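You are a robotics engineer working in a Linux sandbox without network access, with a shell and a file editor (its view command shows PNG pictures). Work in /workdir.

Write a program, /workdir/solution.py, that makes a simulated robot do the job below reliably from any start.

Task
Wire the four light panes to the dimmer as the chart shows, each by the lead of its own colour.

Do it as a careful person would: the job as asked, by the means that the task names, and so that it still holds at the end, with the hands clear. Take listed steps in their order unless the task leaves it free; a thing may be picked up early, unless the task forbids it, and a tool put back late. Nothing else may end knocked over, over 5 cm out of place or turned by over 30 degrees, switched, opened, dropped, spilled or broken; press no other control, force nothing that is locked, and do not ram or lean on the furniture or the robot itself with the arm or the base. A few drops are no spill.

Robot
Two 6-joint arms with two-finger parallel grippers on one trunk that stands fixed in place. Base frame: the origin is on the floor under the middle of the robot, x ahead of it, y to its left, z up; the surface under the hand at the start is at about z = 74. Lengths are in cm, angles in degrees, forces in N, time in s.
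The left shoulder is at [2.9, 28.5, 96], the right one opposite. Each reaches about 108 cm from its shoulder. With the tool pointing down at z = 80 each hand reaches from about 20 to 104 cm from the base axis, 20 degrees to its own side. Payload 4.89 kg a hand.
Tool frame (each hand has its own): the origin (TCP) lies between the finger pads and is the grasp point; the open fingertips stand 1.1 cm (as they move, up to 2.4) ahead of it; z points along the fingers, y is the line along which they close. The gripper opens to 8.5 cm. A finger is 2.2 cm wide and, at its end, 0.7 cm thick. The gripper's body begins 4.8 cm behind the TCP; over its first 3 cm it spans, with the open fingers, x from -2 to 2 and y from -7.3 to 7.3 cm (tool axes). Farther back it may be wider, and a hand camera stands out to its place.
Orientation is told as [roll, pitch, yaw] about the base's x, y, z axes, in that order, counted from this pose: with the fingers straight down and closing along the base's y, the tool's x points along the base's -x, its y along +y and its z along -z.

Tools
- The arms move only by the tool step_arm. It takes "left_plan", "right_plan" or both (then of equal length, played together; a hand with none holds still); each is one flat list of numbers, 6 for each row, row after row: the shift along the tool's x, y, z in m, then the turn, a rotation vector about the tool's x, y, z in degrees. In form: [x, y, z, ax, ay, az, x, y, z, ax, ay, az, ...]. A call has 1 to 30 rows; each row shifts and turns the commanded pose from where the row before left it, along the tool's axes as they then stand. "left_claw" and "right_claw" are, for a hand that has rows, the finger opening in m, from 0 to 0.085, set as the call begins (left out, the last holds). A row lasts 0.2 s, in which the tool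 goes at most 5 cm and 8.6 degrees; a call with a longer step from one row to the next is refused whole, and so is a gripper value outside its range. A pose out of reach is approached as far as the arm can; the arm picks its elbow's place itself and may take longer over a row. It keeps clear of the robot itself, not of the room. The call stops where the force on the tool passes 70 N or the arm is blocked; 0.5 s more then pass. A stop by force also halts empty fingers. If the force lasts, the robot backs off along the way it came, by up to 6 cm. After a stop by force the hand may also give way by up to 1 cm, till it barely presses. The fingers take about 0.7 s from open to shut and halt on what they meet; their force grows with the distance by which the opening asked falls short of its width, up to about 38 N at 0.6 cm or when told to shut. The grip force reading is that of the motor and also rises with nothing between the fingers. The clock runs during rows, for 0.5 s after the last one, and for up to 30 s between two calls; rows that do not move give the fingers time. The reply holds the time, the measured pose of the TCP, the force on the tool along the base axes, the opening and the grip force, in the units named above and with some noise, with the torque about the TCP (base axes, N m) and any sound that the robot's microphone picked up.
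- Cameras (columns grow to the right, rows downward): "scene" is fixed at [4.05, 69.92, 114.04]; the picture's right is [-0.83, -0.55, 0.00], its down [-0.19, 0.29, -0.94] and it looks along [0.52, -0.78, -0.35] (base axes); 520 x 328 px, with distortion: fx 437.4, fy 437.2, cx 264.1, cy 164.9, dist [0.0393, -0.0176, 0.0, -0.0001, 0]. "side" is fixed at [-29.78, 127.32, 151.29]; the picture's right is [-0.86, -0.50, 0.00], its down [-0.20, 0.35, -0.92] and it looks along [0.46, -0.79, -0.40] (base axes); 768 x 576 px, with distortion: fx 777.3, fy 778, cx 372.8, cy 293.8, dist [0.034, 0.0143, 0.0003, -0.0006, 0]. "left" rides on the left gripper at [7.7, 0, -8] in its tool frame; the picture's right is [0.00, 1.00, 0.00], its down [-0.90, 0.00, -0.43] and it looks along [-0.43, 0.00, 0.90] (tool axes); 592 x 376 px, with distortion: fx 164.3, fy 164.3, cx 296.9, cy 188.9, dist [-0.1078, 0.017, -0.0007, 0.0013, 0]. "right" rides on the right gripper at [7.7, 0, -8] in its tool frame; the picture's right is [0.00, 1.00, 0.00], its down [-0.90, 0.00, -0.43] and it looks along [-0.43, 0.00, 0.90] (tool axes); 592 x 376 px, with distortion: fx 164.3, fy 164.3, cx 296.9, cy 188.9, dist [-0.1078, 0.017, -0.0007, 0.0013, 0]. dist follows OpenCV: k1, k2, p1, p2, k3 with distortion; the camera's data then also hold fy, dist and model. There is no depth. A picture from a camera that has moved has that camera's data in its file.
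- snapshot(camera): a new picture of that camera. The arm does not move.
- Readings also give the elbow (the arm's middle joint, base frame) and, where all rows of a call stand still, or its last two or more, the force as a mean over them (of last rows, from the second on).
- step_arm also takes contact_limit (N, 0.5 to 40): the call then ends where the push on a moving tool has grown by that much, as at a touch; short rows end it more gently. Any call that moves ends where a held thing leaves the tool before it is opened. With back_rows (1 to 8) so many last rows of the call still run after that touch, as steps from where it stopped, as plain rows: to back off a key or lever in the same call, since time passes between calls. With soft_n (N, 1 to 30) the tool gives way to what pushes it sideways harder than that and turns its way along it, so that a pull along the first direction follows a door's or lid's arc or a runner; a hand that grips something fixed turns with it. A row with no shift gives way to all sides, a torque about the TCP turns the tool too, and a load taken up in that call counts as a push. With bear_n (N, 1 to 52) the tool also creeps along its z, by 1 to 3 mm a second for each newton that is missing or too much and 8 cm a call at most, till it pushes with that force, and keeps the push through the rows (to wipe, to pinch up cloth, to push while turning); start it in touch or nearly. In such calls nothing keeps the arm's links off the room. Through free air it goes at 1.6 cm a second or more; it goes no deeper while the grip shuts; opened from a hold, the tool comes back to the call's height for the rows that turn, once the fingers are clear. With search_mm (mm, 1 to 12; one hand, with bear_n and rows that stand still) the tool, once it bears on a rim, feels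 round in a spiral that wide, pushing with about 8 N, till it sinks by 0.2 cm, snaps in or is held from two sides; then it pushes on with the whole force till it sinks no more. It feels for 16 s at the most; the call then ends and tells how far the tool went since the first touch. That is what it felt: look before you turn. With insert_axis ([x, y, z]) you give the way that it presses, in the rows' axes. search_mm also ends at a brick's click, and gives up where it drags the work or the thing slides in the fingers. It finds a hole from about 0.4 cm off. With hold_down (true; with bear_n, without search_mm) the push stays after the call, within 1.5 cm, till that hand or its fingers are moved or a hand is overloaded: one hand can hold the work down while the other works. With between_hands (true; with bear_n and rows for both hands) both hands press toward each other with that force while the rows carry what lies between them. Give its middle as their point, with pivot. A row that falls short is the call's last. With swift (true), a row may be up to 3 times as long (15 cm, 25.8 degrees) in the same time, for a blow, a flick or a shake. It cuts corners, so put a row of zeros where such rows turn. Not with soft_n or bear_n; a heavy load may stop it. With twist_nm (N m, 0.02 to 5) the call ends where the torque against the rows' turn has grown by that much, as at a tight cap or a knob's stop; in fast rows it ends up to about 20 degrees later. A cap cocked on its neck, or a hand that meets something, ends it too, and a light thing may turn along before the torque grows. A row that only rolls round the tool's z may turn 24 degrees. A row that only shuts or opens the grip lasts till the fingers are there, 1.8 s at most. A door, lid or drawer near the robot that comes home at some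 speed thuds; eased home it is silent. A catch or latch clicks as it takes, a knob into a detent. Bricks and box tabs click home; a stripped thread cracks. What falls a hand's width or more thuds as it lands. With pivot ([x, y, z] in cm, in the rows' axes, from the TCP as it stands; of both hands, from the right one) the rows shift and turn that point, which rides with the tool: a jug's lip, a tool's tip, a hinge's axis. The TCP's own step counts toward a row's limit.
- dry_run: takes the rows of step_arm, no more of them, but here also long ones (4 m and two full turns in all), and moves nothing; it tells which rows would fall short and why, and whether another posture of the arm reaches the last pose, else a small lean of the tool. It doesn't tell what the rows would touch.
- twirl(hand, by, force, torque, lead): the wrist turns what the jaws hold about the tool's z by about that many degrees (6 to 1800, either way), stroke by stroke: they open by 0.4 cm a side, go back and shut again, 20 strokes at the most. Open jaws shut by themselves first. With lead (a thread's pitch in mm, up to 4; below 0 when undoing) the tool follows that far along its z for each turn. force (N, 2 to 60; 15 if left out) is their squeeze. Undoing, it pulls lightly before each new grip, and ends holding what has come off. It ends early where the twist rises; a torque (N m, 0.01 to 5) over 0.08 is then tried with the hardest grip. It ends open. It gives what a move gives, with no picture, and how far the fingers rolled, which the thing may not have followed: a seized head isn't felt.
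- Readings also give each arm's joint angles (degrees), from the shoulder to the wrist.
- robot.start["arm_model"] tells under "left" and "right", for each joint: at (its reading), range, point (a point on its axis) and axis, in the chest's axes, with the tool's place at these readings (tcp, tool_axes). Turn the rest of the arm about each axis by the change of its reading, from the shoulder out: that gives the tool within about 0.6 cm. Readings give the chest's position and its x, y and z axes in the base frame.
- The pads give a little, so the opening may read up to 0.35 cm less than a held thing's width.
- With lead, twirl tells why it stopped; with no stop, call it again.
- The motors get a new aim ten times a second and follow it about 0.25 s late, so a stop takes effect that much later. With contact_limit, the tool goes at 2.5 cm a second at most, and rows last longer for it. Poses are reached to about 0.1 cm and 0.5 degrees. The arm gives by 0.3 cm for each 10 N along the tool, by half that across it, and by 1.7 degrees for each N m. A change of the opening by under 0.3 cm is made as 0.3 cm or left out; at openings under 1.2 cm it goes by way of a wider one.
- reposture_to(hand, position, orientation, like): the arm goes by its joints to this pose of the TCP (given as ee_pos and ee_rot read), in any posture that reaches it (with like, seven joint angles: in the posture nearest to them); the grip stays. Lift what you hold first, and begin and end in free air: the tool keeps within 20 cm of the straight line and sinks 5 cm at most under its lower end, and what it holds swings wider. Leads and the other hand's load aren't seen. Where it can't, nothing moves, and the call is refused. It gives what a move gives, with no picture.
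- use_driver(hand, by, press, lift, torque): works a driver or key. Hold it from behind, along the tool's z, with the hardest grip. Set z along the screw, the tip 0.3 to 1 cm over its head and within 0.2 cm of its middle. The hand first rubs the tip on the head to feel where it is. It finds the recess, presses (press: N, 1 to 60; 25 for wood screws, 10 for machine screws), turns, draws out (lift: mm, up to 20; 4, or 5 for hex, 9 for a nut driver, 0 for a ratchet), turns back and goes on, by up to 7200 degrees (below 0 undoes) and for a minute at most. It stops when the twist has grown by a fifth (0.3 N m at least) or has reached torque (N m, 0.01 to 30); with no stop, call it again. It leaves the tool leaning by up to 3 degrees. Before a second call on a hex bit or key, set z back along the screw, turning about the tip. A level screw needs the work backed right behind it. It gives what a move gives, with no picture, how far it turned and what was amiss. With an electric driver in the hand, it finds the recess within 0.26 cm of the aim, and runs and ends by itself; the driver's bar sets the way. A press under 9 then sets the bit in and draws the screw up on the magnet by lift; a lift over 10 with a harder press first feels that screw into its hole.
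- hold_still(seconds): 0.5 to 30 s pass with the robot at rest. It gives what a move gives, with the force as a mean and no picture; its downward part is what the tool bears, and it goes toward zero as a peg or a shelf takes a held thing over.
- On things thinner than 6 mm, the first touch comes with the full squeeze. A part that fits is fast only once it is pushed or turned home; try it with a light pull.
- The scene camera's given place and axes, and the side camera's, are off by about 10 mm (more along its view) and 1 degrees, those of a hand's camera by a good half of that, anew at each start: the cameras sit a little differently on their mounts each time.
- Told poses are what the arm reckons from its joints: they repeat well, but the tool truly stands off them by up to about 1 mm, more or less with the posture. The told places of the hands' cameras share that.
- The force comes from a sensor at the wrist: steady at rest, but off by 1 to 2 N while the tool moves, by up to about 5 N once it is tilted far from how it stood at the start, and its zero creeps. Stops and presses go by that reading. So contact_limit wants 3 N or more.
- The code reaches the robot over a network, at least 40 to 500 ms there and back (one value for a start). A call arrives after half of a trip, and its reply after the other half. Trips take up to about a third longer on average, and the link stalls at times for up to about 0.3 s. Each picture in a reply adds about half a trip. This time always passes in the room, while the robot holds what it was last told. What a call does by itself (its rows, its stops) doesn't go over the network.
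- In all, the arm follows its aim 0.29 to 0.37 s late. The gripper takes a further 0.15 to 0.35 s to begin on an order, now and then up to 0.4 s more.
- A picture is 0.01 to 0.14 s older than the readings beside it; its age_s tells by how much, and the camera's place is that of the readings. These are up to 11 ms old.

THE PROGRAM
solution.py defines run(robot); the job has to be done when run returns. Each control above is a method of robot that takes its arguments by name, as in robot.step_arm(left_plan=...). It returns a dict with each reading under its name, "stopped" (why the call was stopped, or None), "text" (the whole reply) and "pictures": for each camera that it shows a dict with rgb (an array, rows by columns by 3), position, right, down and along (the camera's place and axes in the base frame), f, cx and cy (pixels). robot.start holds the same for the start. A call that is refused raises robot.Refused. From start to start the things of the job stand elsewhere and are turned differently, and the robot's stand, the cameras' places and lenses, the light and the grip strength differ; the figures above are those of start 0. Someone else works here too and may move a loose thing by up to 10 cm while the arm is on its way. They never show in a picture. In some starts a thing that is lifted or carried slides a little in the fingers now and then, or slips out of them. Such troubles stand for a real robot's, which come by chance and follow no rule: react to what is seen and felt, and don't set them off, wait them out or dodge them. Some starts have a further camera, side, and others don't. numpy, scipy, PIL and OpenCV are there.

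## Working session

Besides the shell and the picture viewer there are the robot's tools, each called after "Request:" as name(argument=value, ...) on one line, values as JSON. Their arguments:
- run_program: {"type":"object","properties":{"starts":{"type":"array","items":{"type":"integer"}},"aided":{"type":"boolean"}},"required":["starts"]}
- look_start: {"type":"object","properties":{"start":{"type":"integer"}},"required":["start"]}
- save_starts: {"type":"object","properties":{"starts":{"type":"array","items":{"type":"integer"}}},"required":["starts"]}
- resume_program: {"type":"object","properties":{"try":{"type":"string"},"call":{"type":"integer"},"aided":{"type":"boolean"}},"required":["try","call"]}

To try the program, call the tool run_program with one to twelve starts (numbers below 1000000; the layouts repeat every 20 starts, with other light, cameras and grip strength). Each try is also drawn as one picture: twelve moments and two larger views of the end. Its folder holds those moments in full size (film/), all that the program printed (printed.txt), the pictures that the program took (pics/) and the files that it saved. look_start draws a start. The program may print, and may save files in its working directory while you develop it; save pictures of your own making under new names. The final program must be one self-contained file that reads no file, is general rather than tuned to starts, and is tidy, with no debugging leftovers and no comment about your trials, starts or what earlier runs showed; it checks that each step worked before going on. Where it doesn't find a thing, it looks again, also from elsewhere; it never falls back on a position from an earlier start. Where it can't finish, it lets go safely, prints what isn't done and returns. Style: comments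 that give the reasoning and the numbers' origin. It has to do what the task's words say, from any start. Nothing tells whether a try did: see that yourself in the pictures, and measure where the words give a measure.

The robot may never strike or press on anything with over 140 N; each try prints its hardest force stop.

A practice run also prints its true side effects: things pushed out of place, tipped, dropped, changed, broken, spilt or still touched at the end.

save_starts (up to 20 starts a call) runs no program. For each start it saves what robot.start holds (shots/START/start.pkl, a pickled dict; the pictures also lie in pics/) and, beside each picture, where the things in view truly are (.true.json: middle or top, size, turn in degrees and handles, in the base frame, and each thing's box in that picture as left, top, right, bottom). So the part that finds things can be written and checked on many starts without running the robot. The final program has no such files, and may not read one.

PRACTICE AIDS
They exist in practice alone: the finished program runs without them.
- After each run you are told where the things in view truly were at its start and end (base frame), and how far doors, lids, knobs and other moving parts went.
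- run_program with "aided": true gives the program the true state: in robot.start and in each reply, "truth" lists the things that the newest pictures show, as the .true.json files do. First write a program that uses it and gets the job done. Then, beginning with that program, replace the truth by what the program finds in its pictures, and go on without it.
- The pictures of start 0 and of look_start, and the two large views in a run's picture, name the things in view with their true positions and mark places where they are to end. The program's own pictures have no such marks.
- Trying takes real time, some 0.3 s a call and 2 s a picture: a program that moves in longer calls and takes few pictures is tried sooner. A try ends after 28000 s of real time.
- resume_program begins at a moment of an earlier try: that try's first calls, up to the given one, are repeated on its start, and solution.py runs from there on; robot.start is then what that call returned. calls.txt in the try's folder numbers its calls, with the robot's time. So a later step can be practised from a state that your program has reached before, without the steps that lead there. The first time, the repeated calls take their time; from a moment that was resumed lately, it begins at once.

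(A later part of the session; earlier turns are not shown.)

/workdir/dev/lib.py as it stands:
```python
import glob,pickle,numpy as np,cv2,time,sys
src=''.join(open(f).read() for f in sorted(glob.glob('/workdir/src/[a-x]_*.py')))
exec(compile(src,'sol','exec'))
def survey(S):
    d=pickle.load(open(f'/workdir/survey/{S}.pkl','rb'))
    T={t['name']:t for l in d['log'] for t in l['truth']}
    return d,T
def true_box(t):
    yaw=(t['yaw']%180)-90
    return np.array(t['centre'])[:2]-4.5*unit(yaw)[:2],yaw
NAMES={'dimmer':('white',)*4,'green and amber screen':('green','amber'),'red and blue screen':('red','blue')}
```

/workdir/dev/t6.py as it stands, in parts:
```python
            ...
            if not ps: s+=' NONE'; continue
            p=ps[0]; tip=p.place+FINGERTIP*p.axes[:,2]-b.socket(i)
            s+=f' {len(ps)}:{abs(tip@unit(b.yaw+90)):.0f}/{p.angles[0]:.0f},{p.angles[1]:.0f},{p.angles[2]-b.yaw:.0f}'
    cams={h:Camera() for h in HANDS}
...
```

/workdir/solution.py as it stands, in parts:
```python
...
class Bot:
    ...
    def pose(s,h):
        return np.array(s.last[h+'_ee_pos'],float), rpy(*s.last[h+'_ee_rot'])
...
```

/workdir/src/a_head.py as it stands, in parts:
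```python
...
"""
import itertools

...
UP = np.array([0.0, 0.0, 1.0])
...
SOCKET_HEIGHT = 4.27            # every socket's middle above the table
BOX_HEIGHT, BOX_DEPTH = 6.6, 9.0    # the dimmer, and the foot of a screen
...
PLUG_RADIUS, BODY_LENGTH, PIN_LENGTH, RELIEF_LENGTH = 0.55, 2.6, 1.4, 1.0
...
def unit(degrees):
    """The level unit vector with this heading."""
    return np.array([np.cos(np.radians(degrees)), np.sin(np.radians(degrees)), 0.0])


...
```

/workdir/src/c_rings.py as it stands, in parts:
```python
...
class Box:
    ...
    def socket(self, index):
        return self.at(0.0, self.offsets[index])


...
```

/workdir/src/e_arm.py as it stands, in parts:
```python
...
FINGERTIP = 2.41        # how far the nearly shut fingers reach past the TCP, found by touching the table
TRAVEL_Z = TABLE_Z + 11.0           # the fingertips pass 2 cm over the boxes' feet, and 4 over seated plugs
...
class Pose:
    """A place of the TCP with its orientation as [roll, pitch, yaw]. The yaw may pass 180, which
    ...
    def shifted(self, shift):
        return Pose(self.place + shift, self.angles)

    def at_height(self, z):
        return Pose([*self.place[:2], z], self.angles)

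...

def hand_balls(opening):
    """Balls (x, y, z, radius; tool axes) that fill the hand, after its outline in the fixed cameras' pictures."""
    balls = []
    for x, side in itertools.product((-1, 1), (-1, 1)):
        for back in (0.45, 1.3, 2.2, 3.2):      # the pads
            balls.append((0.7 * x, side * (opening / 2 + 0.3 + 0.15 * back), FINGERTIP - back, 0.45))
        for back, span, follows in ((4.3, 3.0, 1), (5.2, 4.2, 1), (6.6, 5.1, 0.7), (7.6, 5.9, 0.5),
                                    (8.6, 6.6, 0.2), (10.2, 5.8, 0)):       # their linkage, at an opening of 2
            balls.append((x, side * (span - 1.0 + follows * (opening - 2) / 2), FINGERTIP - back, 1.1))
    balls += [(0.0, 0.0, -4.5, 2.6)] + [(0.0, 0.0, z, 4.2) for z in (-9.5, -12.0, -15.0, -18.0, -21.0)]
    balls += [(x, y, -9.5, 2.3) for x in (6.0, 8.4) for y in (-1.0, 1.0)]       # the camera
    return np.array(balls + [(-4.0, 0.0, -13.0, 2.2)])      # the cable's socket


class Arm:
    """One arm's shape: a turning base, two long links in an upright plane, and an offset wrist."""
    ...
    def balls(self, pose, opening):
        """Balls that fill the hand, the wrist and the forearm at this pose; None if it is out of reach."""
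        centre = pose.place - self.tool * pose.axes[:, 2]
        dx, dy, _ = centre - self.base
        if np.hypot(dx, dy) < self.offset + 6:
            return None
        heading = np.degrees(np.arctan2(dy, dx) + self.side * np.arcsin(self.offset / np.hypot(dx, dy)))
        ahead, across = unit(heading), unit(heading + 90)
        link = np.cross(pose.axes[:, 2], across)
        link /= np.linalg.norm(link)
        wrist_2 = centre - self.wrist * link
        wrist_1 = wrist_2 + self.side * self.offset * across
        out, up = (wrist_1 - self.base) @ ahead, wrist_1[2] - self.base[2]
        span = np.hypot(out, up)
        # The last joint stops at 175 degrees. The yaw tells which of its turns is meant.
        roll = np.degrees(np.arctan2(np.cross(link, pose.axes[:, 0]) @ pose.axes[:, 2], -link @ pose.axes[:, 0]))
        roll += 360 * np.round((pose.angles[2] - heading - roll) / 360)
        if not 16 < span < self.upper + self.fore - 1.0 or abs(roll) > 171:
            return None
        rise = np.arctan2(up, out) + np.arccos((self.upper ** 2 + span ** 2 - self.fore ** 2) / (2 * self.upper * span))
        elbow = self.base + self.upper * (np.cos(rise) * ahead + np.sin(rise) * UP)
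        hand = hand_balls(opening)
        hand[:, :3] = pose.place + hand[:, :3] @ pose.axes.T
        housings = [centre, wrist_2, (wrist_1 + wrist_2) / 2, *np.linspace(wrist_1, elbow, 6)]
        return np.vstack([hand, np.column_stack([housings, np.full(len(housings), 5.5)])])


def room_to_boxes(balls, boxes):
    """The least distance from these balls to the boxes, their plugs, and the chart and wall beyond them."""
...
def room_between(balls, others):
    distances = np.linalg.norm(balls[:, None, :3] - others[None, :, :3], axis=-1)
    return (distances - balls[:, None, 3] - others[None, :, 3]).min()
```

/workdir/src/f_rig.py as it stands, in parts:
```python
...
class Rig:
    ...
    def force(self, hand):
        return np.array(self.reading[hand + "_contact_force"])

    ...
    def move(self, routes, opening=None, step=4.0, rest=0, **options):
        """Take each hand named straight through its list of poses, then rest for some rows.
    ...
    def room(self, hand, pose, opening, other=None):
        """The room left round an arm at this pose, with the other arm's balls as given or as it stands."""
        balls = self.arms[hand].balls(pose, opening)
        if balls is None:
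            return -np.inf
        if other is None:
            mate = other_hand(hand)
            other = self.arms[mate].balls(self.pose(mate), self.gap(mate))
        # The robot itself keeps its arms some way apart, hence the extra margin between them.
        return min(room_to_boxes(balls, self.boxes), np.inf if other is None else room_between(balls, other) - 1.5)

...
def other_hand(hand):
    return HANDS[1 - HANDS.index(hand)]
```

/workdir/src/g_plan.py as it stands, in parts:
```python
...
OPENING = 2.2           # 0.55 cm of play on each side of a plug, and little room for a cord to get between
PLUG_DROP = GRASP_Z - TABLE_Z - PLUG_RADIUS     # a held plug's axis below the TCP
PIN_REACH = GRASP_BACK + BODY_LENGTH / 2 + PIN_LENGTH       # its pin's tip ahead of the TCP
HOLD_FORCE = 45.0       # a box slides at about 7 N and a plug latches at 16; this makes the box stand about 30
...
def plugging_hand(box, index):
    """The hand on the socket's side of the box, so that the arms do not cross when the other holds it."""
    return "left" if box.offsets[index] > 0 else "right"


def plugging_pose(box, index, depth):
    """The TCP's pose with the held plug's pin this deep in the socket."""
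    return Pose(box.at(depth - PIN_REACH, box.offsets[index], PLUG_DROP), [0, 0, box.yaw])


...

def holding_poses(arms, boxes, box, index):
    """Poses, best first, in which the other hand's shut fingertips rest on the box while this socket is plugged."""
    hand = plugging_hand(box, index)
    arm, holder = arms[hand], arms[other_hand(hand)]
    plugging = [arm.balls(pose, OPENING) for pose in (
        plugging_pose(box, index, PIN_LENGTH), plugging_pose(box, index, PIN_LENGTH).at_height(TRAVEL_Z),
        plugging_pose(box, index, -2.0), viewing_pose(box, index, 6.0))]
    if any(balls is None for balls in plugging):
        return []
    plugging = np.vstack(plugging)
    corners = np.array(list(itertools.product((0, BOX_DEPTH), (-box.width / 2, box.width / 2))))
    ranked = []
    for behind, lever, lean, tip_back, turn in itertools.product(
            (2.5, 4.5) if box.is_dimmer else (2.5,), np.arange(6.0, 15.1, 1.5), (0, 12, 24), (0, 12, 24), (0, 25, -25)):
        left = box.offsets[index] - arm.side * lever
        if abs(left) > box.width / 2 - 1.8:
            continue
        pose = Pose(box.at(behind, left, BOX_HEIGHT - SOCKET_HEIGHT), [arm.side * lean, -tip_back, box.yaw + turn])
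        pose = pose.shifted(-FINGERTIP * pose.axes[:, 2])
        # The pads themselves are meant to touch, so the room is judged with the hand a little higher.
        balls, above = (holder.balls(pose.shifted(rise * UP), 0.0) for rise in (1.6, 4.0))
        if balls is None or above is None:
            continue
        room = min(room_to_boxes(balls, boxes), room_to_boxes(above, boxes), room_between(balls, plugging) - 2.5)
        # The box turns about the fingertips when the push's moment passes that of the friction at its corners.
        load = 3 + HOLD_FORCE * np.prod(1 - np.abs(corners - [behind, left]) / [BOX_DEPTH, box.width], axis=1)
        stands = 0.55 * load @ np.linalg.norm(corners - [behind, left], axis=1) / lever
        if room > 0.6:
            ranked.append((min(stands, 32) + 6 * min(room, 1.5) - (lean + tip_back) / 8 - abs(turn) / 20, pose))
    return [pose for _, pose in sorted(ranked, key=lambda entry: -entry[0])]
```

```bash
cd /workdir; python - <<'E'
s=open('src/e_arm.py').read()
old=s[s.index('    balls = []\n    for x, side'):s.index('    return np.array(balls + [(-4.0')]
new='''    balls = []
    for x, side in itertools.product((-1, 1), (-1, 1)):
        for back in (0.45, 1.3, 2.2, 3.2):      # the pads
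            balls.append((0.7 * x, side * (opening / 2 + 0.3 + 0.15 * back), FINGERTIP - back, 0.45))
        for back, span, follows in ((4.5, 3.2, 1), (5.4, 4.3, 1), (6.6, 5.1, 0.7), (7.6, 5.9, 0.5),
                                    (8.6, 6.6, 0.2), (10.2, 5.8, 0)):       # outer links, at an opening of 2
            balls.append((0.55 * x, side * (span - 0.9 + follows * (opening - 2) / 2), FINGERTIP - back, 0.9))
        for back, follows in ((4.7, 1.0), (6.0, 0.7), (7.3, 0.4), (8.8, 0.1)):      # the broad inner links
            balls.append((1.3 * x, side * (1.4 + follows * opening / 2), FINGERTIP - back, 0.75))
    balls += [(*(1.9 * unit(angle)[:2]), -9.4, 2.1) for angle in range(0, 360, 45)]      # the round body
    balls += [(0.0, 0.0, z, 4.0) for z in (-12.0, -14.5, -17.0, -19.5)]
    balls += [(x, y, -9.5, 2.3) for x in (6.0, 8.4) for y in (-1.0, 1.0)]       # the camera
'''
s=s.replace(old,new); open('src/e_arm.py','w').write(s)
E
cat > dev/mk.sh <<'E'
#!/bin/bash
# mk.sh [extra files]: builds solution.py from src, with dev files appended
cd /workdir; cat src/[a-x]_*.py "$@" > solution.py; python -m py_compile solution.py
E
chmod +x dev/mk.sh
cat > dev/e1.py <<'E'

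def run(robot):
    rig=Rig(robot)
    print(rig.move({'left':[Pose([42,10,105],[0,0,0])],'right':[Pose([42,-20,105],[0,0,0])]},0.0))
    for angles,z in (([0,0,0],105),([20,0,0],107.5),([12,0,80],107.5),([0,0,80],107.5)):
        rig.move({'right':[Pose([42,-12,z],angles)]})
        for y in np.arange(-7,3,1.0):
            goal=Pose([42,y,z],angles)
            mine=room_between(rig.arms['left'].balls(rig.pose('left'),0),rig.arms['right'].balls(goal,0))
            if mine<0: break
            st=rig.move({'right':[goal]})
            miss=np.linalg.norm(rig.pose('right').place-goal.place)
            print(angles,y,'model',round(mine,1),'miss',round(miss,2),st,rig.force('right'))
            if st or miss>0.5: print(rig.reading['text'][-400:]); break
        rig.move({'right':[rig.pose('right').shifted([0,-8,0])]})
E
dev/mk.sh dev/e1.py
```

```text
(no output)
```

Request:
run_program(starts=[0], aided=true)

```text
start 0: the program ran to its end; ended at 40 s after 39 calls; force stops 0; side effects: none; picture: runs/008_start0/film.png
truly, at the start (base frame, cm): green lead middle [50.3, -19.3, 74.3]; green plug middle [45.2, -5.6, 74.5], turned -157.0 degrees; green plug middle [50.0, -4.9, 74.5], turned -173.0 degrees; amber lead middle [41.4, 29.2, 74.2]; amber plug middle [34.2, 16.6, 74.5], turned -8.0 degrees; amber plug middle [38.7, 14.9, 74.5], turned -16.0 degrees; red lead middle [43.6, 16.9, 74.2]; red plug middle [41.2, 2.5, 74.5], turned 38.0 degrees; red plug middle [45.4, 4.8, 74.5], turned 40.0 degrees; blue lead middle [44.3, -23.5, 74.3]; blue plug middle [35.6, -11.8, 74.5], turned 27.0 degrees; blue plug middle [40.0, -9.7, 74.5], turned 25.0 degrees; red and blue screen middle [64.3, -23.9, 83.9], turned -85.0 degrees;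 green and amber screen middle [65.6, 23.7, 83.9], turned -90.0 degrees; dimmer middle [64.1, -0.5, 77.3], turned -91.0 degrees; wiring chart middle [84.9, 5.3, 91.3], turned -87.0 degrees
truly, at the end (base frame, cm): green lead middle [50.3, -19.3, 74.3]; green plug middle [45.2, -5.6, 74.5], turned -157.0 degrees; green plug middle [50.0, -4.9, 74.5], turned -173.0 degrees; amber lead middle [41.4, 29.2, 74.2]; amber plug middle [34.2, 16.6, 74.5], turned -8.0 degrees; amber plug middle [38.7, 14.9, 74.5], turned -16.0 degrees; red lead middle [43.6, 16.9, 74.2]; red plug middle [41.2, 2.5, 74.5], turned 38.0 degrees; red plug middle [45.4, 4.8, 74.5], turned 40.0 degrees; blue lead middle [44.3, -23.5, 74.3]; blue plug middle [35.6, -11.8, 74.5], turned 27.0 degrees; blue plug middle [40.0, -9.7, 74.5], turned 25.0 degrees; dimmer middle [64.1, -0.5, 77.3], turned -91.0 degrees; green and amber screen middle [65.6, 23.7, 83.9], turned -90.0 degrees; red and blue screen middle [64.3, -23.9, 83.9], turned -85.0 degrees
None
[0, 0, 0] -7.0 model 4.2 miss 0.05 None [-0.7 -0.5 -0.2]
[0, 0, 0] -6.0 model 3.2 miss 0.07 None [-0.3 -0.3 -0.1]
[0, 0, 0] -5.0 model 2.2 miss 0.11 None [ 0.1 -0.6  0.1]
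[0, 0, 0] -4.0 model 1.2 miss 0.03 None [-0.5 -0.5  0.3]
[0, 0, 0] -3.0 model 0.2 miss 0.04 None [-0.8 -0.4 -0.4]
[20, 0, 0] -7.0 model 7.6 miss 0.12 None [-0.4 -0.3 -0.2]
[20, 0, 0] -6.0 model 6.6 miss 0.09 None [ 0.1 -0.6 -0.2]
[20, 0, 0] -5.0 model 5.7 miss 0.02 None [ 0.1 -0.2  0.2]
[20, 0, 0] -4.0 model 4.7 miss 0.01 None [-0.1 -0.4  0.1]
[20, 0, 0] -3.0 model 3.8 miss 0.07 None [ 0.1 -0.2 -0.2]
[20, 0, 0] -2.0 model 2.9 miss 0.11 None [-0.1 -0.3 -0.2]
[20, 0, 0] -1.0 model 2.0 miss 0.06 None [-0.2  0.1  0.1]
[20, 0, 0] 0.0 model 1.1 miss 0.09 None [-0.1 -0.4  0. ]
[20, 0, 0] 1.0 model 0.2 miss 0.05 None [-0.1 -0.5  0.4]
[12, 0, 80] -7.0 model 7.7 miss 0.07 None [-0.2  0.2  0. ]
[12, 0, 80] -6.0 model 6.7 miss 0.07 None [-0.4  0.   0.5]
[12, 0, 80] -5.0 model 5.7 miss 0.07 None [-0.5  0.1  0. ]
[12, 0, 80] -4.0 model 4.8 miss 0.12 None [-0.3 -0.2 -0.1]
[12, 0, 80] -3.0 model 3.9 miss 0.1 None [-0.4 -0.2  0.3]
[12, 0, 80] -2.0 model 2.9 miss 0.08 None [-0.1  0.   0. ]
[12, 0, 80] -1.0 model 2.0 miss 0.1 None [-0.5  0.1 -0.3]
[12, 0, 80] 0.0 model 1.1 miss 0.08 None [-0.4  0.1  0.2]
[12, 0, 80] 1.0 model 0.2 miss 0.11 None [-0.4  0.  -0.1]
[0, 0, 80] -7.0 model 6.2 miss 0.12 None [-0.5  0.1 -0.4]
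[0, 0, 80] -6.0 model 5.2 miss 0.04 None [-0.3 -0.2 -0.3]
[0, 0, 80] -5.0 model 4.2 miss 0.06 None [-0.5 -0.2 -0.1]
[0, 0, 80] -4.0 model 3.2 miss 0.09 None [-0.6 -0.5 -0.3]
[0, 0, 80] -3.0 model 2.3 miss 0.03 None [-0.9 -0.4 -0.3]
[0, 0, 80] -2.0 model 1.3 miss 0.04 None [-0.8 -0.3  0.1]
[0, 0, 80] -1.0 model 0.3 miss 0.01 None [-0.6  0.1 -0.4]
```

```bash
cd /workdir; python - <<'E'
s=open('src/g_plan.py').read()
old=s[s.index('def holding_poses'):]
new='''def holding_poses(arms, boxes, box, index):
    """Poses, best first, in which the other hand's shut fingertips rest on the box while this socket is plugged."""
    hand = plugging_hand(box, index)
    arm, holder = arms[hand], arms[other_hand(hand)]
    home = plugging_pose(box, index, PIN_LENGTH)
    plugging = [arm.balls(pose, OPENING) for pose in (home, home.shifted(2.5 * UP), plugging_pose(box, index, -1.5),
                                                     plugging_pose(box, index, -1.5).shifted(4 * UP))]
    if any(balls is None for balls in plugging):
        return []
    plugging = np.vstack(plugging)
    corners = np.array(list(itertools.product((0, BOX_DEPTH), (-box.width / 2, box.width / 2))))
    ranked = []
    for lean, tip_back, turn in itertools.product((0, 12, 24), (-12, 0, 12, 24), (0, 30, -30, 60, -60)):
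        turning = Rotation.from_euler("ZXYZ"[:3], [box.yaw, arm.side * lean, -tip_back], degrees=True)
        angles = (turning * Rotation.from_euler("z", turn, degrees=True)).as_euler("xyz", degrees=True)
        for behind, lever in itertools.product((2.5, 4.5, 6.5) if box.is_dimmer else (2.5,), np.arange(6.0, 15.1, 1.0)):
            left = box.offsets[index] - arm.side * lever
            pose = Pose(box.at(behind, left, BOX_HEIGHT - SOCKET_HEIGHT), angles)
            pose = pose.shifted(-FINGERTIP * pose.axes[:, 2])
            balls = holder.balls(pose, 0.0)
            if abs(left) > box.width / 2 - 1.6 or balls is None:
                continue
            # The pads themselves are meant to touch, so the room to the boxes is judged a little higher up.
            room = min(room_to_boxes(balls + [0, 0, 1.8, 0], boxes), room_between(balls, plugging) - 0.5)
            # The box turns about the fingertips when the push's moment passes that of the friction at its corners.
            load = 3 + HOLD_FORCE * np.prod(1 - np.abs(corners - [behind, left]) / [BOX_DEPTH, box.width], axis=1)
            stands = 0.55 * load @ np.linalg.norm(corners - [behind, left], axis=1) / lever
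            if room > 0.6:
                ranked.append((min(stands, 32) + 8 * min(room, 1.4) - np.hypot(lean, tip_back) / 6 - abs(turn) / 30, pose))
    return [pose for _, pose in sorted(ranked, key=lambda entry: -entry[0])]

'''.replace('"ZXYZ"[:3]','"ZXY"')
s=s.replace(old,new); open('src/g_plan.py','w').write(s)
s=open('src/f_rig.py').read()
s=s.replace('''        # The robot itself keeps its arms some way apart, hence the extra margin between them.
''','').replace('room_between(balls, other) - 1.5','room_between(balls, other) - 0.3')
open('src/f_rig.py','w').write(s)
E
cd dev; python t6.py
```

```text
 0 277:9/12,0,-0 12:7/24,-11,-5 41:8/-24,-11,5 433:9/-12,0,-0 70:10/24,-11,-5 70:10/-24,-11,5 70:10/24,-11,-5 69:10/-24,-11,5 | a2.4 11.1
 1 147:9/12,0,-0 1:10/33,-7,-37 10:7/-24,-11,5 264:9/-12,0,-0 69:10/24,-11,-5 70:10/-24,-11,5 70:10/24,-11,-5 69:10/-24,-11,5 | 8.6
 2 517:9/12,0,0 76:7/24,0,-0 1:10/-33,-7,37 157:9/-12,0,0 68:10/24,-11,-5 70:10/-24,-11,5 70:10/24,-11,-5 69:10/-24,-11,5 | 8.7
 3 338:9/12,0,0 18:8/24,-11,-5 2:7/-10,-6,-29 234:9/-12,0,0 69:10/24,-11,-5 70:10/-24,-11,5 70:10/24,-11,-5 69:10/-24,-11,5 | 8.8
 4 338:9/12,0,0 14:8/10,-6,29 8:7/-10,-6,-29 239:9/-12,0,0 70:10/24,-11,-5 70:10/-24,-11,5 70:10/24,-11,-5 70:10/-24,-11,5 | r0.2 8.9
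 5 152:9/12,0,-0 1:10/33,-7,-37 43:7/-24,0,-0 447:9/-12,0,-0 70:10/24,-11,-5 70:10/-24,-11,5 70:10/24,-11,-5 70:10/-24,-11,5 | rR(l,90,-20,0.8,1.2) 9.0
 6 459:9/12,0,-0 48:8/24,-11,-5 2:7/-10,-6,-29 211:9/-12,0,-0 65:10/24,-11,-5 70:10/-24,-11,5 70:10/24,-11,-5 70:10/-24,-11,5 | g0.3 gR(l,-45,-20,0.8,0.9) 9.0
 7 71:9/12,0,0 NONE 12:8/-10,-6,-29 307:9/-12,0,0 70:10/24,-11,-5 70:10/-24,-11,5 70:10/24,-11,-5 70:10/-24,-11,5 | rR(l,115,0,0.0,0.7) 9.0
 8 507:9/12,0,0 69:8/24,-11,-5 7:7/-10,-6,-29 306:9/-12,0,0 70:10/24,-11,-5 70:10/-24,-11,5 69:10/24,-11,-5 70:10/-24,-11,5 | 8.8
 9 62:9/12,0,-0 NONE 11:7/-24,-11,5 292:9/-12,0,-0 69:10/24,-11,-5 70:10/-24,-11,5 70:10/24,-11,-5 69:10/-24,-11,5 | 8.7
10 506:9/12,0,-0 76:7/24,0,-0 58:7/-24,0,-0 491:9/-12,0,-0 70:10/24,-11,-5 70:10/-24,-11,5 70:10/24,-11,-5 67:10/-24,-11,5 | 8.5
11 487:9/12,0,0 63:7/24,0,0 11:7/-24,-11,5 290:9/-12,0,0 70:10/24,-11,-5 70:10/-24,-11,5 70:10/24,-11,-5 70:10/-24,-11,5 | g2.7 8.4
12 481:9/12,0,0 53:7/24,0,0 41:9/-12,0,0 449:9/-12,0,0 70:10/24,-11,-5 70:10/-24,-11,5 70:10/24,-11,-5 70:10/-24,-11,5 | 8.5
13 370:9/12,0,0 29:8/24,-11,-5 16:7/-10,-6,-29 330:9/-12,0,0 70:10/24,-11,-5 70:10/-24,-11,5 70:10/24,-11,-5 68:10/-24,-11,5 | rR(l,135,-20,0.8,0.8) 8.9
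14 51:9/12,0,0 NONE 44:8/-24,-11,5 439:9/-12,0,0 70:10/24,-11,-5 70:10/-24,-11,5 70:10/24,-11,-5 69:10/-24,-11,5 | rR(l,25,-20,0.8,0.6) 9.2
15 248:9/12,0,0 7:9/12,-12,-3 23:7/-10,-6,-29 377:9/-12,0,0 70:10/24,-11,-5 70:10/-24,-11,5 70:10/24,-11,-5 70:10/-24,-11,5 | gR(l,-25,-20,0.8,0.6) 9.3
16 58:9/12,0,0 NONE 66:8/-24,-11,5 488:9/-12,0,0 70:10/24,-11,-5 70:10/-24,-11,5 70:10/24,-11,-5 68:10/-24,-11,5 | rR(l,135,0,0.0,0.5) a0.9 9.3
17 453:9/12,0,-0 55:8/24,-11,-5 38:7/-24,0,-0 430:9/-12,0,-0 70:10/24,-11,-5 70:10/-24,-11,5 70:10/24,-11,-5 70:10/-24,-11,5 | a2.2 8.9
18 422:9/12,0,0 40:8/24,-11,-5 NONE 85:9/-12,-0,0 65:10/24,-11,-5 70:10/-24,-11,5 70:10/24,-11,-5 70:10/-24,-11,5 | b2.0 8.9
19 243:9/12,0,0 7:9/12,-12,-3 32:8/-24,-11,5 388:9/-12,0,0 70:10/24,-11,-5 70:10/-24,-11,5 70:10/24,-11,-5 69:10/-24,-11,5 | a0.1 9.3
```

```bash
cd /workdir; python - <<'E'
s=open('src/g_plan.py').read()
old=s[s.index('def plugging_pose'):]
new='''def plugging_pose(box, index, depth, roll=0.0):
    """The TCP's pose with the held plug's pin this deep in the socket. The plug is round, so the hand may roll."""
    tip = Pose(box.at(depth, box.offsets[index]), [roll, 0, box.yaw])
    return tip.shifted(tip.axes @ [PIN_REACH, 0.0, -PLUG_DROP])


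def viewing_pose(box, index, distance):
    """The hand tipped forward in front of a socket, which brings the box's front out from behind the fingers."""
    return Pose(box.at(-distance, box.offsets[index]), [0, -45, box.yaw]).at_height(TRAVEL_Z)


def holds(arms, boxes, box, index):
    """Ways, best first, to hold the box down while this socket is plugged: the pose of the holding
    hand, with its shut fingertips on the box's top, and the roll of the plugging hand."""
    hand = plugging_hand(box, index)
    arm, holder = arms[hand], arms[other_hand(hand)]
    plugging = {}
    for roll in (0.0, -15.0 * arm.side):
        swept = [arm.balls(plugging_pose(box, index, depth, roll).shifted(rise * UP), OPENING)
                 for depth, rise in ((PIN_LENGTH, 0), (PIN_LENGTH, 2.5), (PIN_LENGTH, 4.8), (-2.0, 2.5))]
        if all(balls is not None and room_to_boxes(balls, boxes) > 0.15 for balls in swept):
            plugging[roll] = np.vstack(swept)
    corners = np.array(list(itertools.product((0, BOX_DEPTH), (-box.width / 2, box.width / 2))))
    ranked = []
    for lean, tip_back, turn in itertools.product((0, 12, 24), (-12, 0, 12, 24), (0, 30, -30)):
        leaning = Rotation.from_euler("ZXY", [box.yaw, arm.side * lean, -tip_back], degrees=True)
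        angles = (leaning * Rotation.from_euler("z", turn, degrees=True)).as_euler("xyz", degrees=True)
        for behind, lever in itertools.product((2.5, 4.5) if box.is_dimmer else (2.5,), np.arange(4.5, 15.0, 1.3)):
            left = box.offsets[index] - arm.side * lever
            pose = Pose(box.at(behind, left, BOX_HEIGHT - SOCKET_HEIGHT), angles)
            pose = pose.shifted(-FINGERTIP * pose.axes[:, 2])
            balls = holder.balls(pose, 0.0) if abs(left) < box.width / 2 - 1.6 else None
            if balls is None:
                continue
            # The pads themselves are meant to touch, so the room to the boxes is judged a little higher up.
            box_room = room_to_boxes(balls + [0, 0, 1.8, 0], boxes)
            # The box turns about the fingertips when the push's moment passes that of the friction at its
            # corners (0.55 of their load, which is the hold and a quarter of about 12 N of weight).
            load = 3 + HOLD_FORCE * np.prod(1 - np.abs(corners - [behind, left]) / [BOX_DEPTH, box.width], axis=1)
            stands = 0.55 * load @ np.linalg.norm(corners - [behind, left], axis=1) / lever
            for roll, swept in plugging.items() if box_room > 0.6 else ():
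                room = min(box_room, room_between(balls, swept) - 0.3)
                awkward = np.hypot(lean, tip_back) / 5 + abs(turn) / 30 + abs(roll) / 6
                if room > 0.6:
                    ranked.append((min(stands, 32) + 8 * min(room, 1.4) - awkward, pose, roll))
    return [hold[1:] for hold in sorted(ranked, key=lambda hold: -hold[0])]

'''
s=s.replace(old,new); open('src/g_plan.py','w').write(s)
s=open('src/e_arm.py').read()
s=s.replace('def hand_balls(opening):','@functools.lru_cache(maxsize=None)\ndef hand_balls(opening):').replace('hand = hand_balls(opening)\n','hand = hand_balls(round(opening, 1)).copy()\n')
open('src/e_arm.py','w').write(s)
s=open('src/a_head.py').read()
s=s.replace('import itertools','import functools\nimport itertools'); open('src/a_head.py','w').write(s)
s=open('dev/t6.py').read()
s=s.replace('holding_poses','holds').replace("p=ps[0];","p,roll=ps[0];").replace("{p.angles[2]-b.yaw:.0f}'","{p.angles[2]-b.yaw:.0f}'+('R' if roll else '')")
open('dev/t6.py','w').write(s)
E
cd dev; python t6.py | cut -d'|' -f1
```

```text
 0 339:10/12,0,-0 47:8/12,-12,-3R 82:7/-12,0,-0R 433:10/-12,0,-0 106:10/27,2,-32 106:10/-27,2,32 106:10/27,2,-32 106:10/-27,2,32 
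 1 219:10/0,0,-0R 13:6/12,0,-0R 45:8/-12,-12,3R 121:10/-12,0,-0 106:10/27,2,-32 106:10/-27,2,32 106:10/27,2,-32 106:10/-27,2,32 
 2 473:10/12,0,0 105:7/24,0,-0 12:4/-24,0,-0R 216:10/-12,0,0 104:10/27,2,-32 106:10/-27,2,32 106:10/27,2,-32 104:10/-27,2,32 
 3 359:10/12,0,0 54:8/12,-12,-3R 23:4/-24,0,-0R 287:10/-12,0,0 106:10/27,2,-32 106:10/-27,2,32 106:10/27,2,-32 106:10/-27,2,32 
 4 361:10/12,0,0 45:7/12,0,0R 35:8/-12,0,0 301:10/-12,0,0 106:10/27,2,-32 106:10/-27,2,32 106:10/27,2,-32 106:10/-27,2,32 
 5 228:10/12,0,-0 13:6/12,0,-0R 77:7/-12,0,-0R 172:10/-12,0,-0 106:10/27,2,-32 106:10/-27,2,32 106:10/27,2,-32 106:10/-27,2,32 
 6 449:10/12,0,-0 90:7/12,0,-0R 17:4/-24,0,-0R 277:10/-12,0,-0 104:10/27,2,-32 106:10/-27,2,32 106:10/27,2,-32 106:10/-27,2,32 
 7 123:10/0,0,0R 1:10/23,-14,-35R 41:4/-24,0,0R 130:10/-12,0,0 106:10/27,2,-32 106:10/-27,2,32 106:10/27,2,-32 106:10/-27,2,32 
 8 473:10/12,0,0 105:7/12,0,0R 34:7/-12,0,0R 343:10/-12,0,0 106:10/27,2,-32 106:10/-27,2,32 102:10/27,2,-32 106:10/-27,2,32 
 9 117:10/0,0,0R 1:10/23,-14,-35R 47:8/-12,-12,3R 130:10/-12,0,-0 106:10/27,2,-32 106:10/-27,2,32 106:10/27,2,-32 106:10/-27,2,32 
10 463:10/12,0,-0 97:7/24,0,-0 96:7/-12,0,-0R 453:10/-12,0,-0 106:10/27,2,-32 106:10/-27,2,32 106:10/27,2,-32 102:10/-27,2,32 
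11 447:10/12,0,0 91:7/24,0,0 47:8/-12,-12,3R 345:10/-12,0,0 106:10/27,2,-32 106:10/-27,2,32 106:10/27,2,-32 106:10/-27,2,32 
12 453:10/12,0,0 94:7/24,0,0 85:7/-12,0,0R 439:10/-12,0,0 106:10/27,2,-32 106:10/-27,2,32 106:10/27,2,-32 106:10/-27,2,32 
13 395:10/12,0,0 66:7/12,0,0R 52:8/-12,-12,3R 361:10/-12,0,0 106:10/27,2,-32 106:10/-27,2,32 106:10/27,2,-32 106:10/-27,2,32 
14 105:10/0,0,0R NONE 89:7/-12,0,0R 177:10/-12,0,0 106:10/27,2,-32 106:10/-27,2,32 106:10/27,2,-32 106:10/-27,2,32 
15 311:10/12,0,0 35:8/12,0,0 54:7/-12,0,0R 385:10/-12,0,0 106:10/27,2,-32 106:10/-27,2,32 106:10/27,2,-32 106:10/-27,2,32 
16 115:10/0,0,0R NONE 102:7/-12,0,0R 190:10/-12,0,0 106:10/27,2,-32 106:10/-27,2,32 106:10/27,2,-32 106:10/-27,2,32 
17 443:10/12,0,-0 88:7/12,0,-0R 70:7/-12,0,-0R 417:10/-12,0,-0 106:10/27,2,-32 106:10/-27,2,32 106:10/27,2,-32 106:10/-27,2,32 
18 174:10/12,0,0 80:7/12,0,0R 4:6/-12,-0,0R 142:10/-12,-0,0 104:10/27,2,-32 106:10/-27,2,32 106:10/27,2,-32 106:10/-27,2,32 
19 305:10/12,0,0 35:8/12,0,0 73:7/-12,0,0R 415:10/-12,0,0 106:10/27,2,-32 106:10/-27,2,32 106:10/27,2,-32 106:10/-27,2,32 
```

```bash
cd /workdir; python - <<'E'
s=open('src/g_plan.py').read()
old=s[s.index('def holds'):]
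new='''def best_hold(arms, boxes, box, index, hand):
    """How the other hand is to hold the box down while `hand` plugs this socket: its pose, with the
    shut fingertips on the box's top, and the roll of the plugging hand. None if there is no room."""
    arm, holder = arms[hand], arms[other_hand(hand)]
    swept = {}
    for roll in arm.side * np.array([0.0, -12.0, -22.0, 10.0]):
        balls = [arm.balls(plugging_pose(box, index, depth, roll).shifted(rise * UP), OPENING)
                 for depth, rise in ((PIN_LENGTH, 0), (PIN_LENGTH, 2.5), (PIN_LENGTH, 4.8), (-2.0, 2.5))]
        if all(b is not None and room_to_boxes(b, boxes) > 0.1 for b in balls):
            swept[roll] = np.vstack(balls)
    corners = np.array(list(itertools.product((0, BOX_DEPTH), (-box.width / 2, box.width / 2))))
    choices = []
    for behind, lever in itertools.product((2.5, 4.5, 6.5) if box.is_dimmer else (2.5,), np.arange(4.0, 15.1, 1.2)):
        spot = np.array([behind, box.offsets[index] - arm.side * lever])
        # The box turns about the fingertips when the push's moment passes that of the friction at its
        # corners: 0.55 of their load, which is their share of the hold and of about 12 N of weight.
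        load = 3 + HOLD_FORCE * np.prod(1 - np.abs(corners - spot) / [BOX_DEPTH, box.width], axis=1)
        stands = 0.55 * load @ np.linalg.norm(corners - spot, axis=1) / lever
        if abs(spot[1]) < box.width / 2 - 1.6:
            for lean, tip_back, turn, roll in itertools.product((0, 12, 24), (-24, -12, 0, 12, 24), (0, 30, -30, 60, -60), swept):
                awkward = np.hypot(lean, tip_back) / 5 + abs(turn) / 30 + abs(roll) / 5
                choices.append((awkward - min(stands, 30), *spot, lean, tip_back, turn, roll))
    best = (0.5, None)
    for _, behind, left, lean, tip_back, turn, roll in sorted(choices):
        leaning = Rotation.from_euler("ZXY", [box.yaw, arm.side * lean, -tip_back], degrees=True)
        pose = Pose(box.at(behind, left, BOX_HEIGHT - SOCKET_HEIGHT),
                    (leaning * Rotation.from_euler("z", turn, degrees=True)).as_euler("xyz", degrees=True))
        pose = pose.shifted(-FINGERTIP * pose.axes[:, 2])
        balls = holder.balls(pose, 0.0)
        # The pads themselves are meant to touch, so the room to the boxes is judged a little higher up.
        room = -np.inf if balls is None else room_to_boxes(balls + [0, 0, 1.8, 0], boxes)
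        if room > best[0]:
            room = min(room, room_between(balls, swept[roll]) - 0.3)
        if room > best[0]:
            best = (room, (pose, roll))
            if room > 1.1:
                break
    return best[1]

'''
s=s.replace(old,new); open('src/g_plan.py','w').write(s)
s=open('dev/t6.py').read()
s=s.replace('ps=holds(arms,boxes,b,i)','ps=best_hold(arms,boxes,b,i,plugging_hand(b,i))').replace("p,roll=ps[0];","p,roll=ps;").replace("{len(ps)}:","{tip@unit(b.yaw):.0f}:").replace("('R' if roll else '')","(f'R{roll:.0f}' if roll else '')").replace("s+=' |'","s+=f' {time.time()-t0:.1f}|'")
open('dev/t6.py','w').write(s)
E
cd dev; python t6.py | cut -d'|' -f1
```

```text
 0 4:10/0,0,0R-12 4:9/12,-12,-3R-12 4:9/-12,0,-0 4:9/-12,0,-0 3:10/27,2,-32 2:10/-27,2,32 3:10/27,2,-32 2:10/-27,2,32 2.4
 1 4:10/0,0,-0R-12 2:9/33,-7,-37R-12 6:6/-26,-22,10R12 4:9/-12,0,-0 2:10/27,2,-32 3:10/-27,2,32 3:10/27,2,-32 2:10/-27,2,32 4.4
 2 5:10/0,0,-0R-12 5:9/12,0,0 3:9/-33,-7,37R12 4:9/-12,0,0 2:10/27,2,-32 3:10/-27,2,32 2:10/27,2,-32 3:10/-27,2,32 3.0
 3 4:10/0,0,0R-12 4:8/24,-11,-5 2:9/-11,-32,-22R12 4:9/-12,0,0 2:10/27,2,-32 2:10/-27,2,32 2:10/27,2,-32 3:10/-27,2,32 3.6
 4 4:10/0,0,0R-12 5:5/24,0,0R-12 2:9/-24,-11,5R12 5:9/-12,0,0 2:10/27,2,-32 3:10/-27,2,32 2:10/27,2,-32 3:10/-27,2,32 3.8
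 5 4:10/0,0,0R-12 3:9/33,-7,-37R-12 4:9/-12,0,-0 4:9/-12,0,-0 2:10/27,2,-32 3:10/-27,2,32 2:10/27,2,-32 3:10/-27,2,32 3.0
 6 4:10/0,0,0R-12 4:9/12,0,-0 3:9/-33,-7,37R12 4:9/-12,0,-0 2:10/27,2,-32 2:10/-27,2,32 2:10/27,2,-32 3:10/-27,2,32 3.2
 7 4:10/0,0,0R-12 7:4/10,-6,29R-12 5:5/-24,0,0R12 5:9/-12,0,0 3:10/27,2,-32 3:10/-27,2,32 2:10/27,2,-32 2:10/-27,2,32 4.0
 8 4:10/0,0,0R-12 4:9/12,0,0 4:8/-12,0,0R12 4:9/-12,0,0 2:10/27,2,-32 2:10/-27,2,32 3:10/27,2,-32 3:10/-27,2,32 1.8
 9 5:10/0,0,0R-12 6:6/0,0,30R-12 4:9/-12,-12,3R12 4:9/-12,0,-0 2:10/27,2,-32 3:10/-27,2,32 2:10/27,2,-32 3:10/-27,2,32 3.6
10 4:10/0,0,0R-12 5:9/12,0,-0 4:9/-12,0,-0 5:9/-12,0,-0 2:10/27,2,-32 3:10/-27,2,32 2:10/27,2,-32 3:10/-27,2,32 1.5
11 4:10/0,0,0R-12 4:9/12,0,0 5:9/-12,-12,3R12 4:9/-12,0,0 2:10/27,2,-32 2:10/-27,2,32 2:10/27,2,-32 3:10/-27,2,32 2.0
12 4:10/0,0,0R-12 4:9/12,0,0 5:9/-12,0,0 5:9/-12,0,0 2:10/27,2,-32 2:10/-27,2,32 3:10/27,2,-32 2:10/-27,2,32 1.5
13 4:10/0,0,0R-12 5:8/12,0,0R-12 5:9/-12,-12,3R12 5:9/-12,0,0 2:10/27,2,-32 3:10/-27,2,32 3:10/27,2,-32 2:10/-27,2,32 2.3
14 5:10/0,0,0R-12 6:4/10,-6,29R-12 5:9/-12,0,0 5:9/-12,0,0 2:10/27,2,-32 2:10/-27,2,32 2:10/27,2,-32 3:10/-27,2,32 3.0
15 4:10/0,0,0R-12 2:9/24,-11,-5R-12 3:9/-12,0,0R12 4:9/-12,0,0 2:10/27,2,-32 3:10/-27,2,32 2:10/27,2,-32 2:10/-27,2,32 3.7
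16 4:10/0,0,0R-12 6:4/10,-6,29R-12 4:9/-12,0,0 5:9/-12,0,0 3:10/27,2,-32 3:10/-27,2,32 3:10/27,2,-32 3:10/-27,2,32 3.0
17 4:10/0,0,-0R-12 4:9/12,0,-0 5:6/-24,0,-0 4:9/-12,0,-0 3:10/27,2,-32 2:10/-27,2,32 2:10/27,2,-32 3:10/-27,2,32 1.8
18 5:10/12,0,0 5:9/12,0,0 4:10/21,-12,-62R12 4:9/-12,-0,0 2:10/27,2,-32 2:10/-27,2,32 3:10/27,2,-32 2:10/-27,2,32 3.2
19 4:10/0,0,0R-12 3:9/24,-11,-5R-12 4:8/-12,0,0R12 5:9/-12,0,0 3:10/27,2,-32 2:10/-27,2,32 2:10/27,2,-32 2:10/-27,2,32 3.3
```

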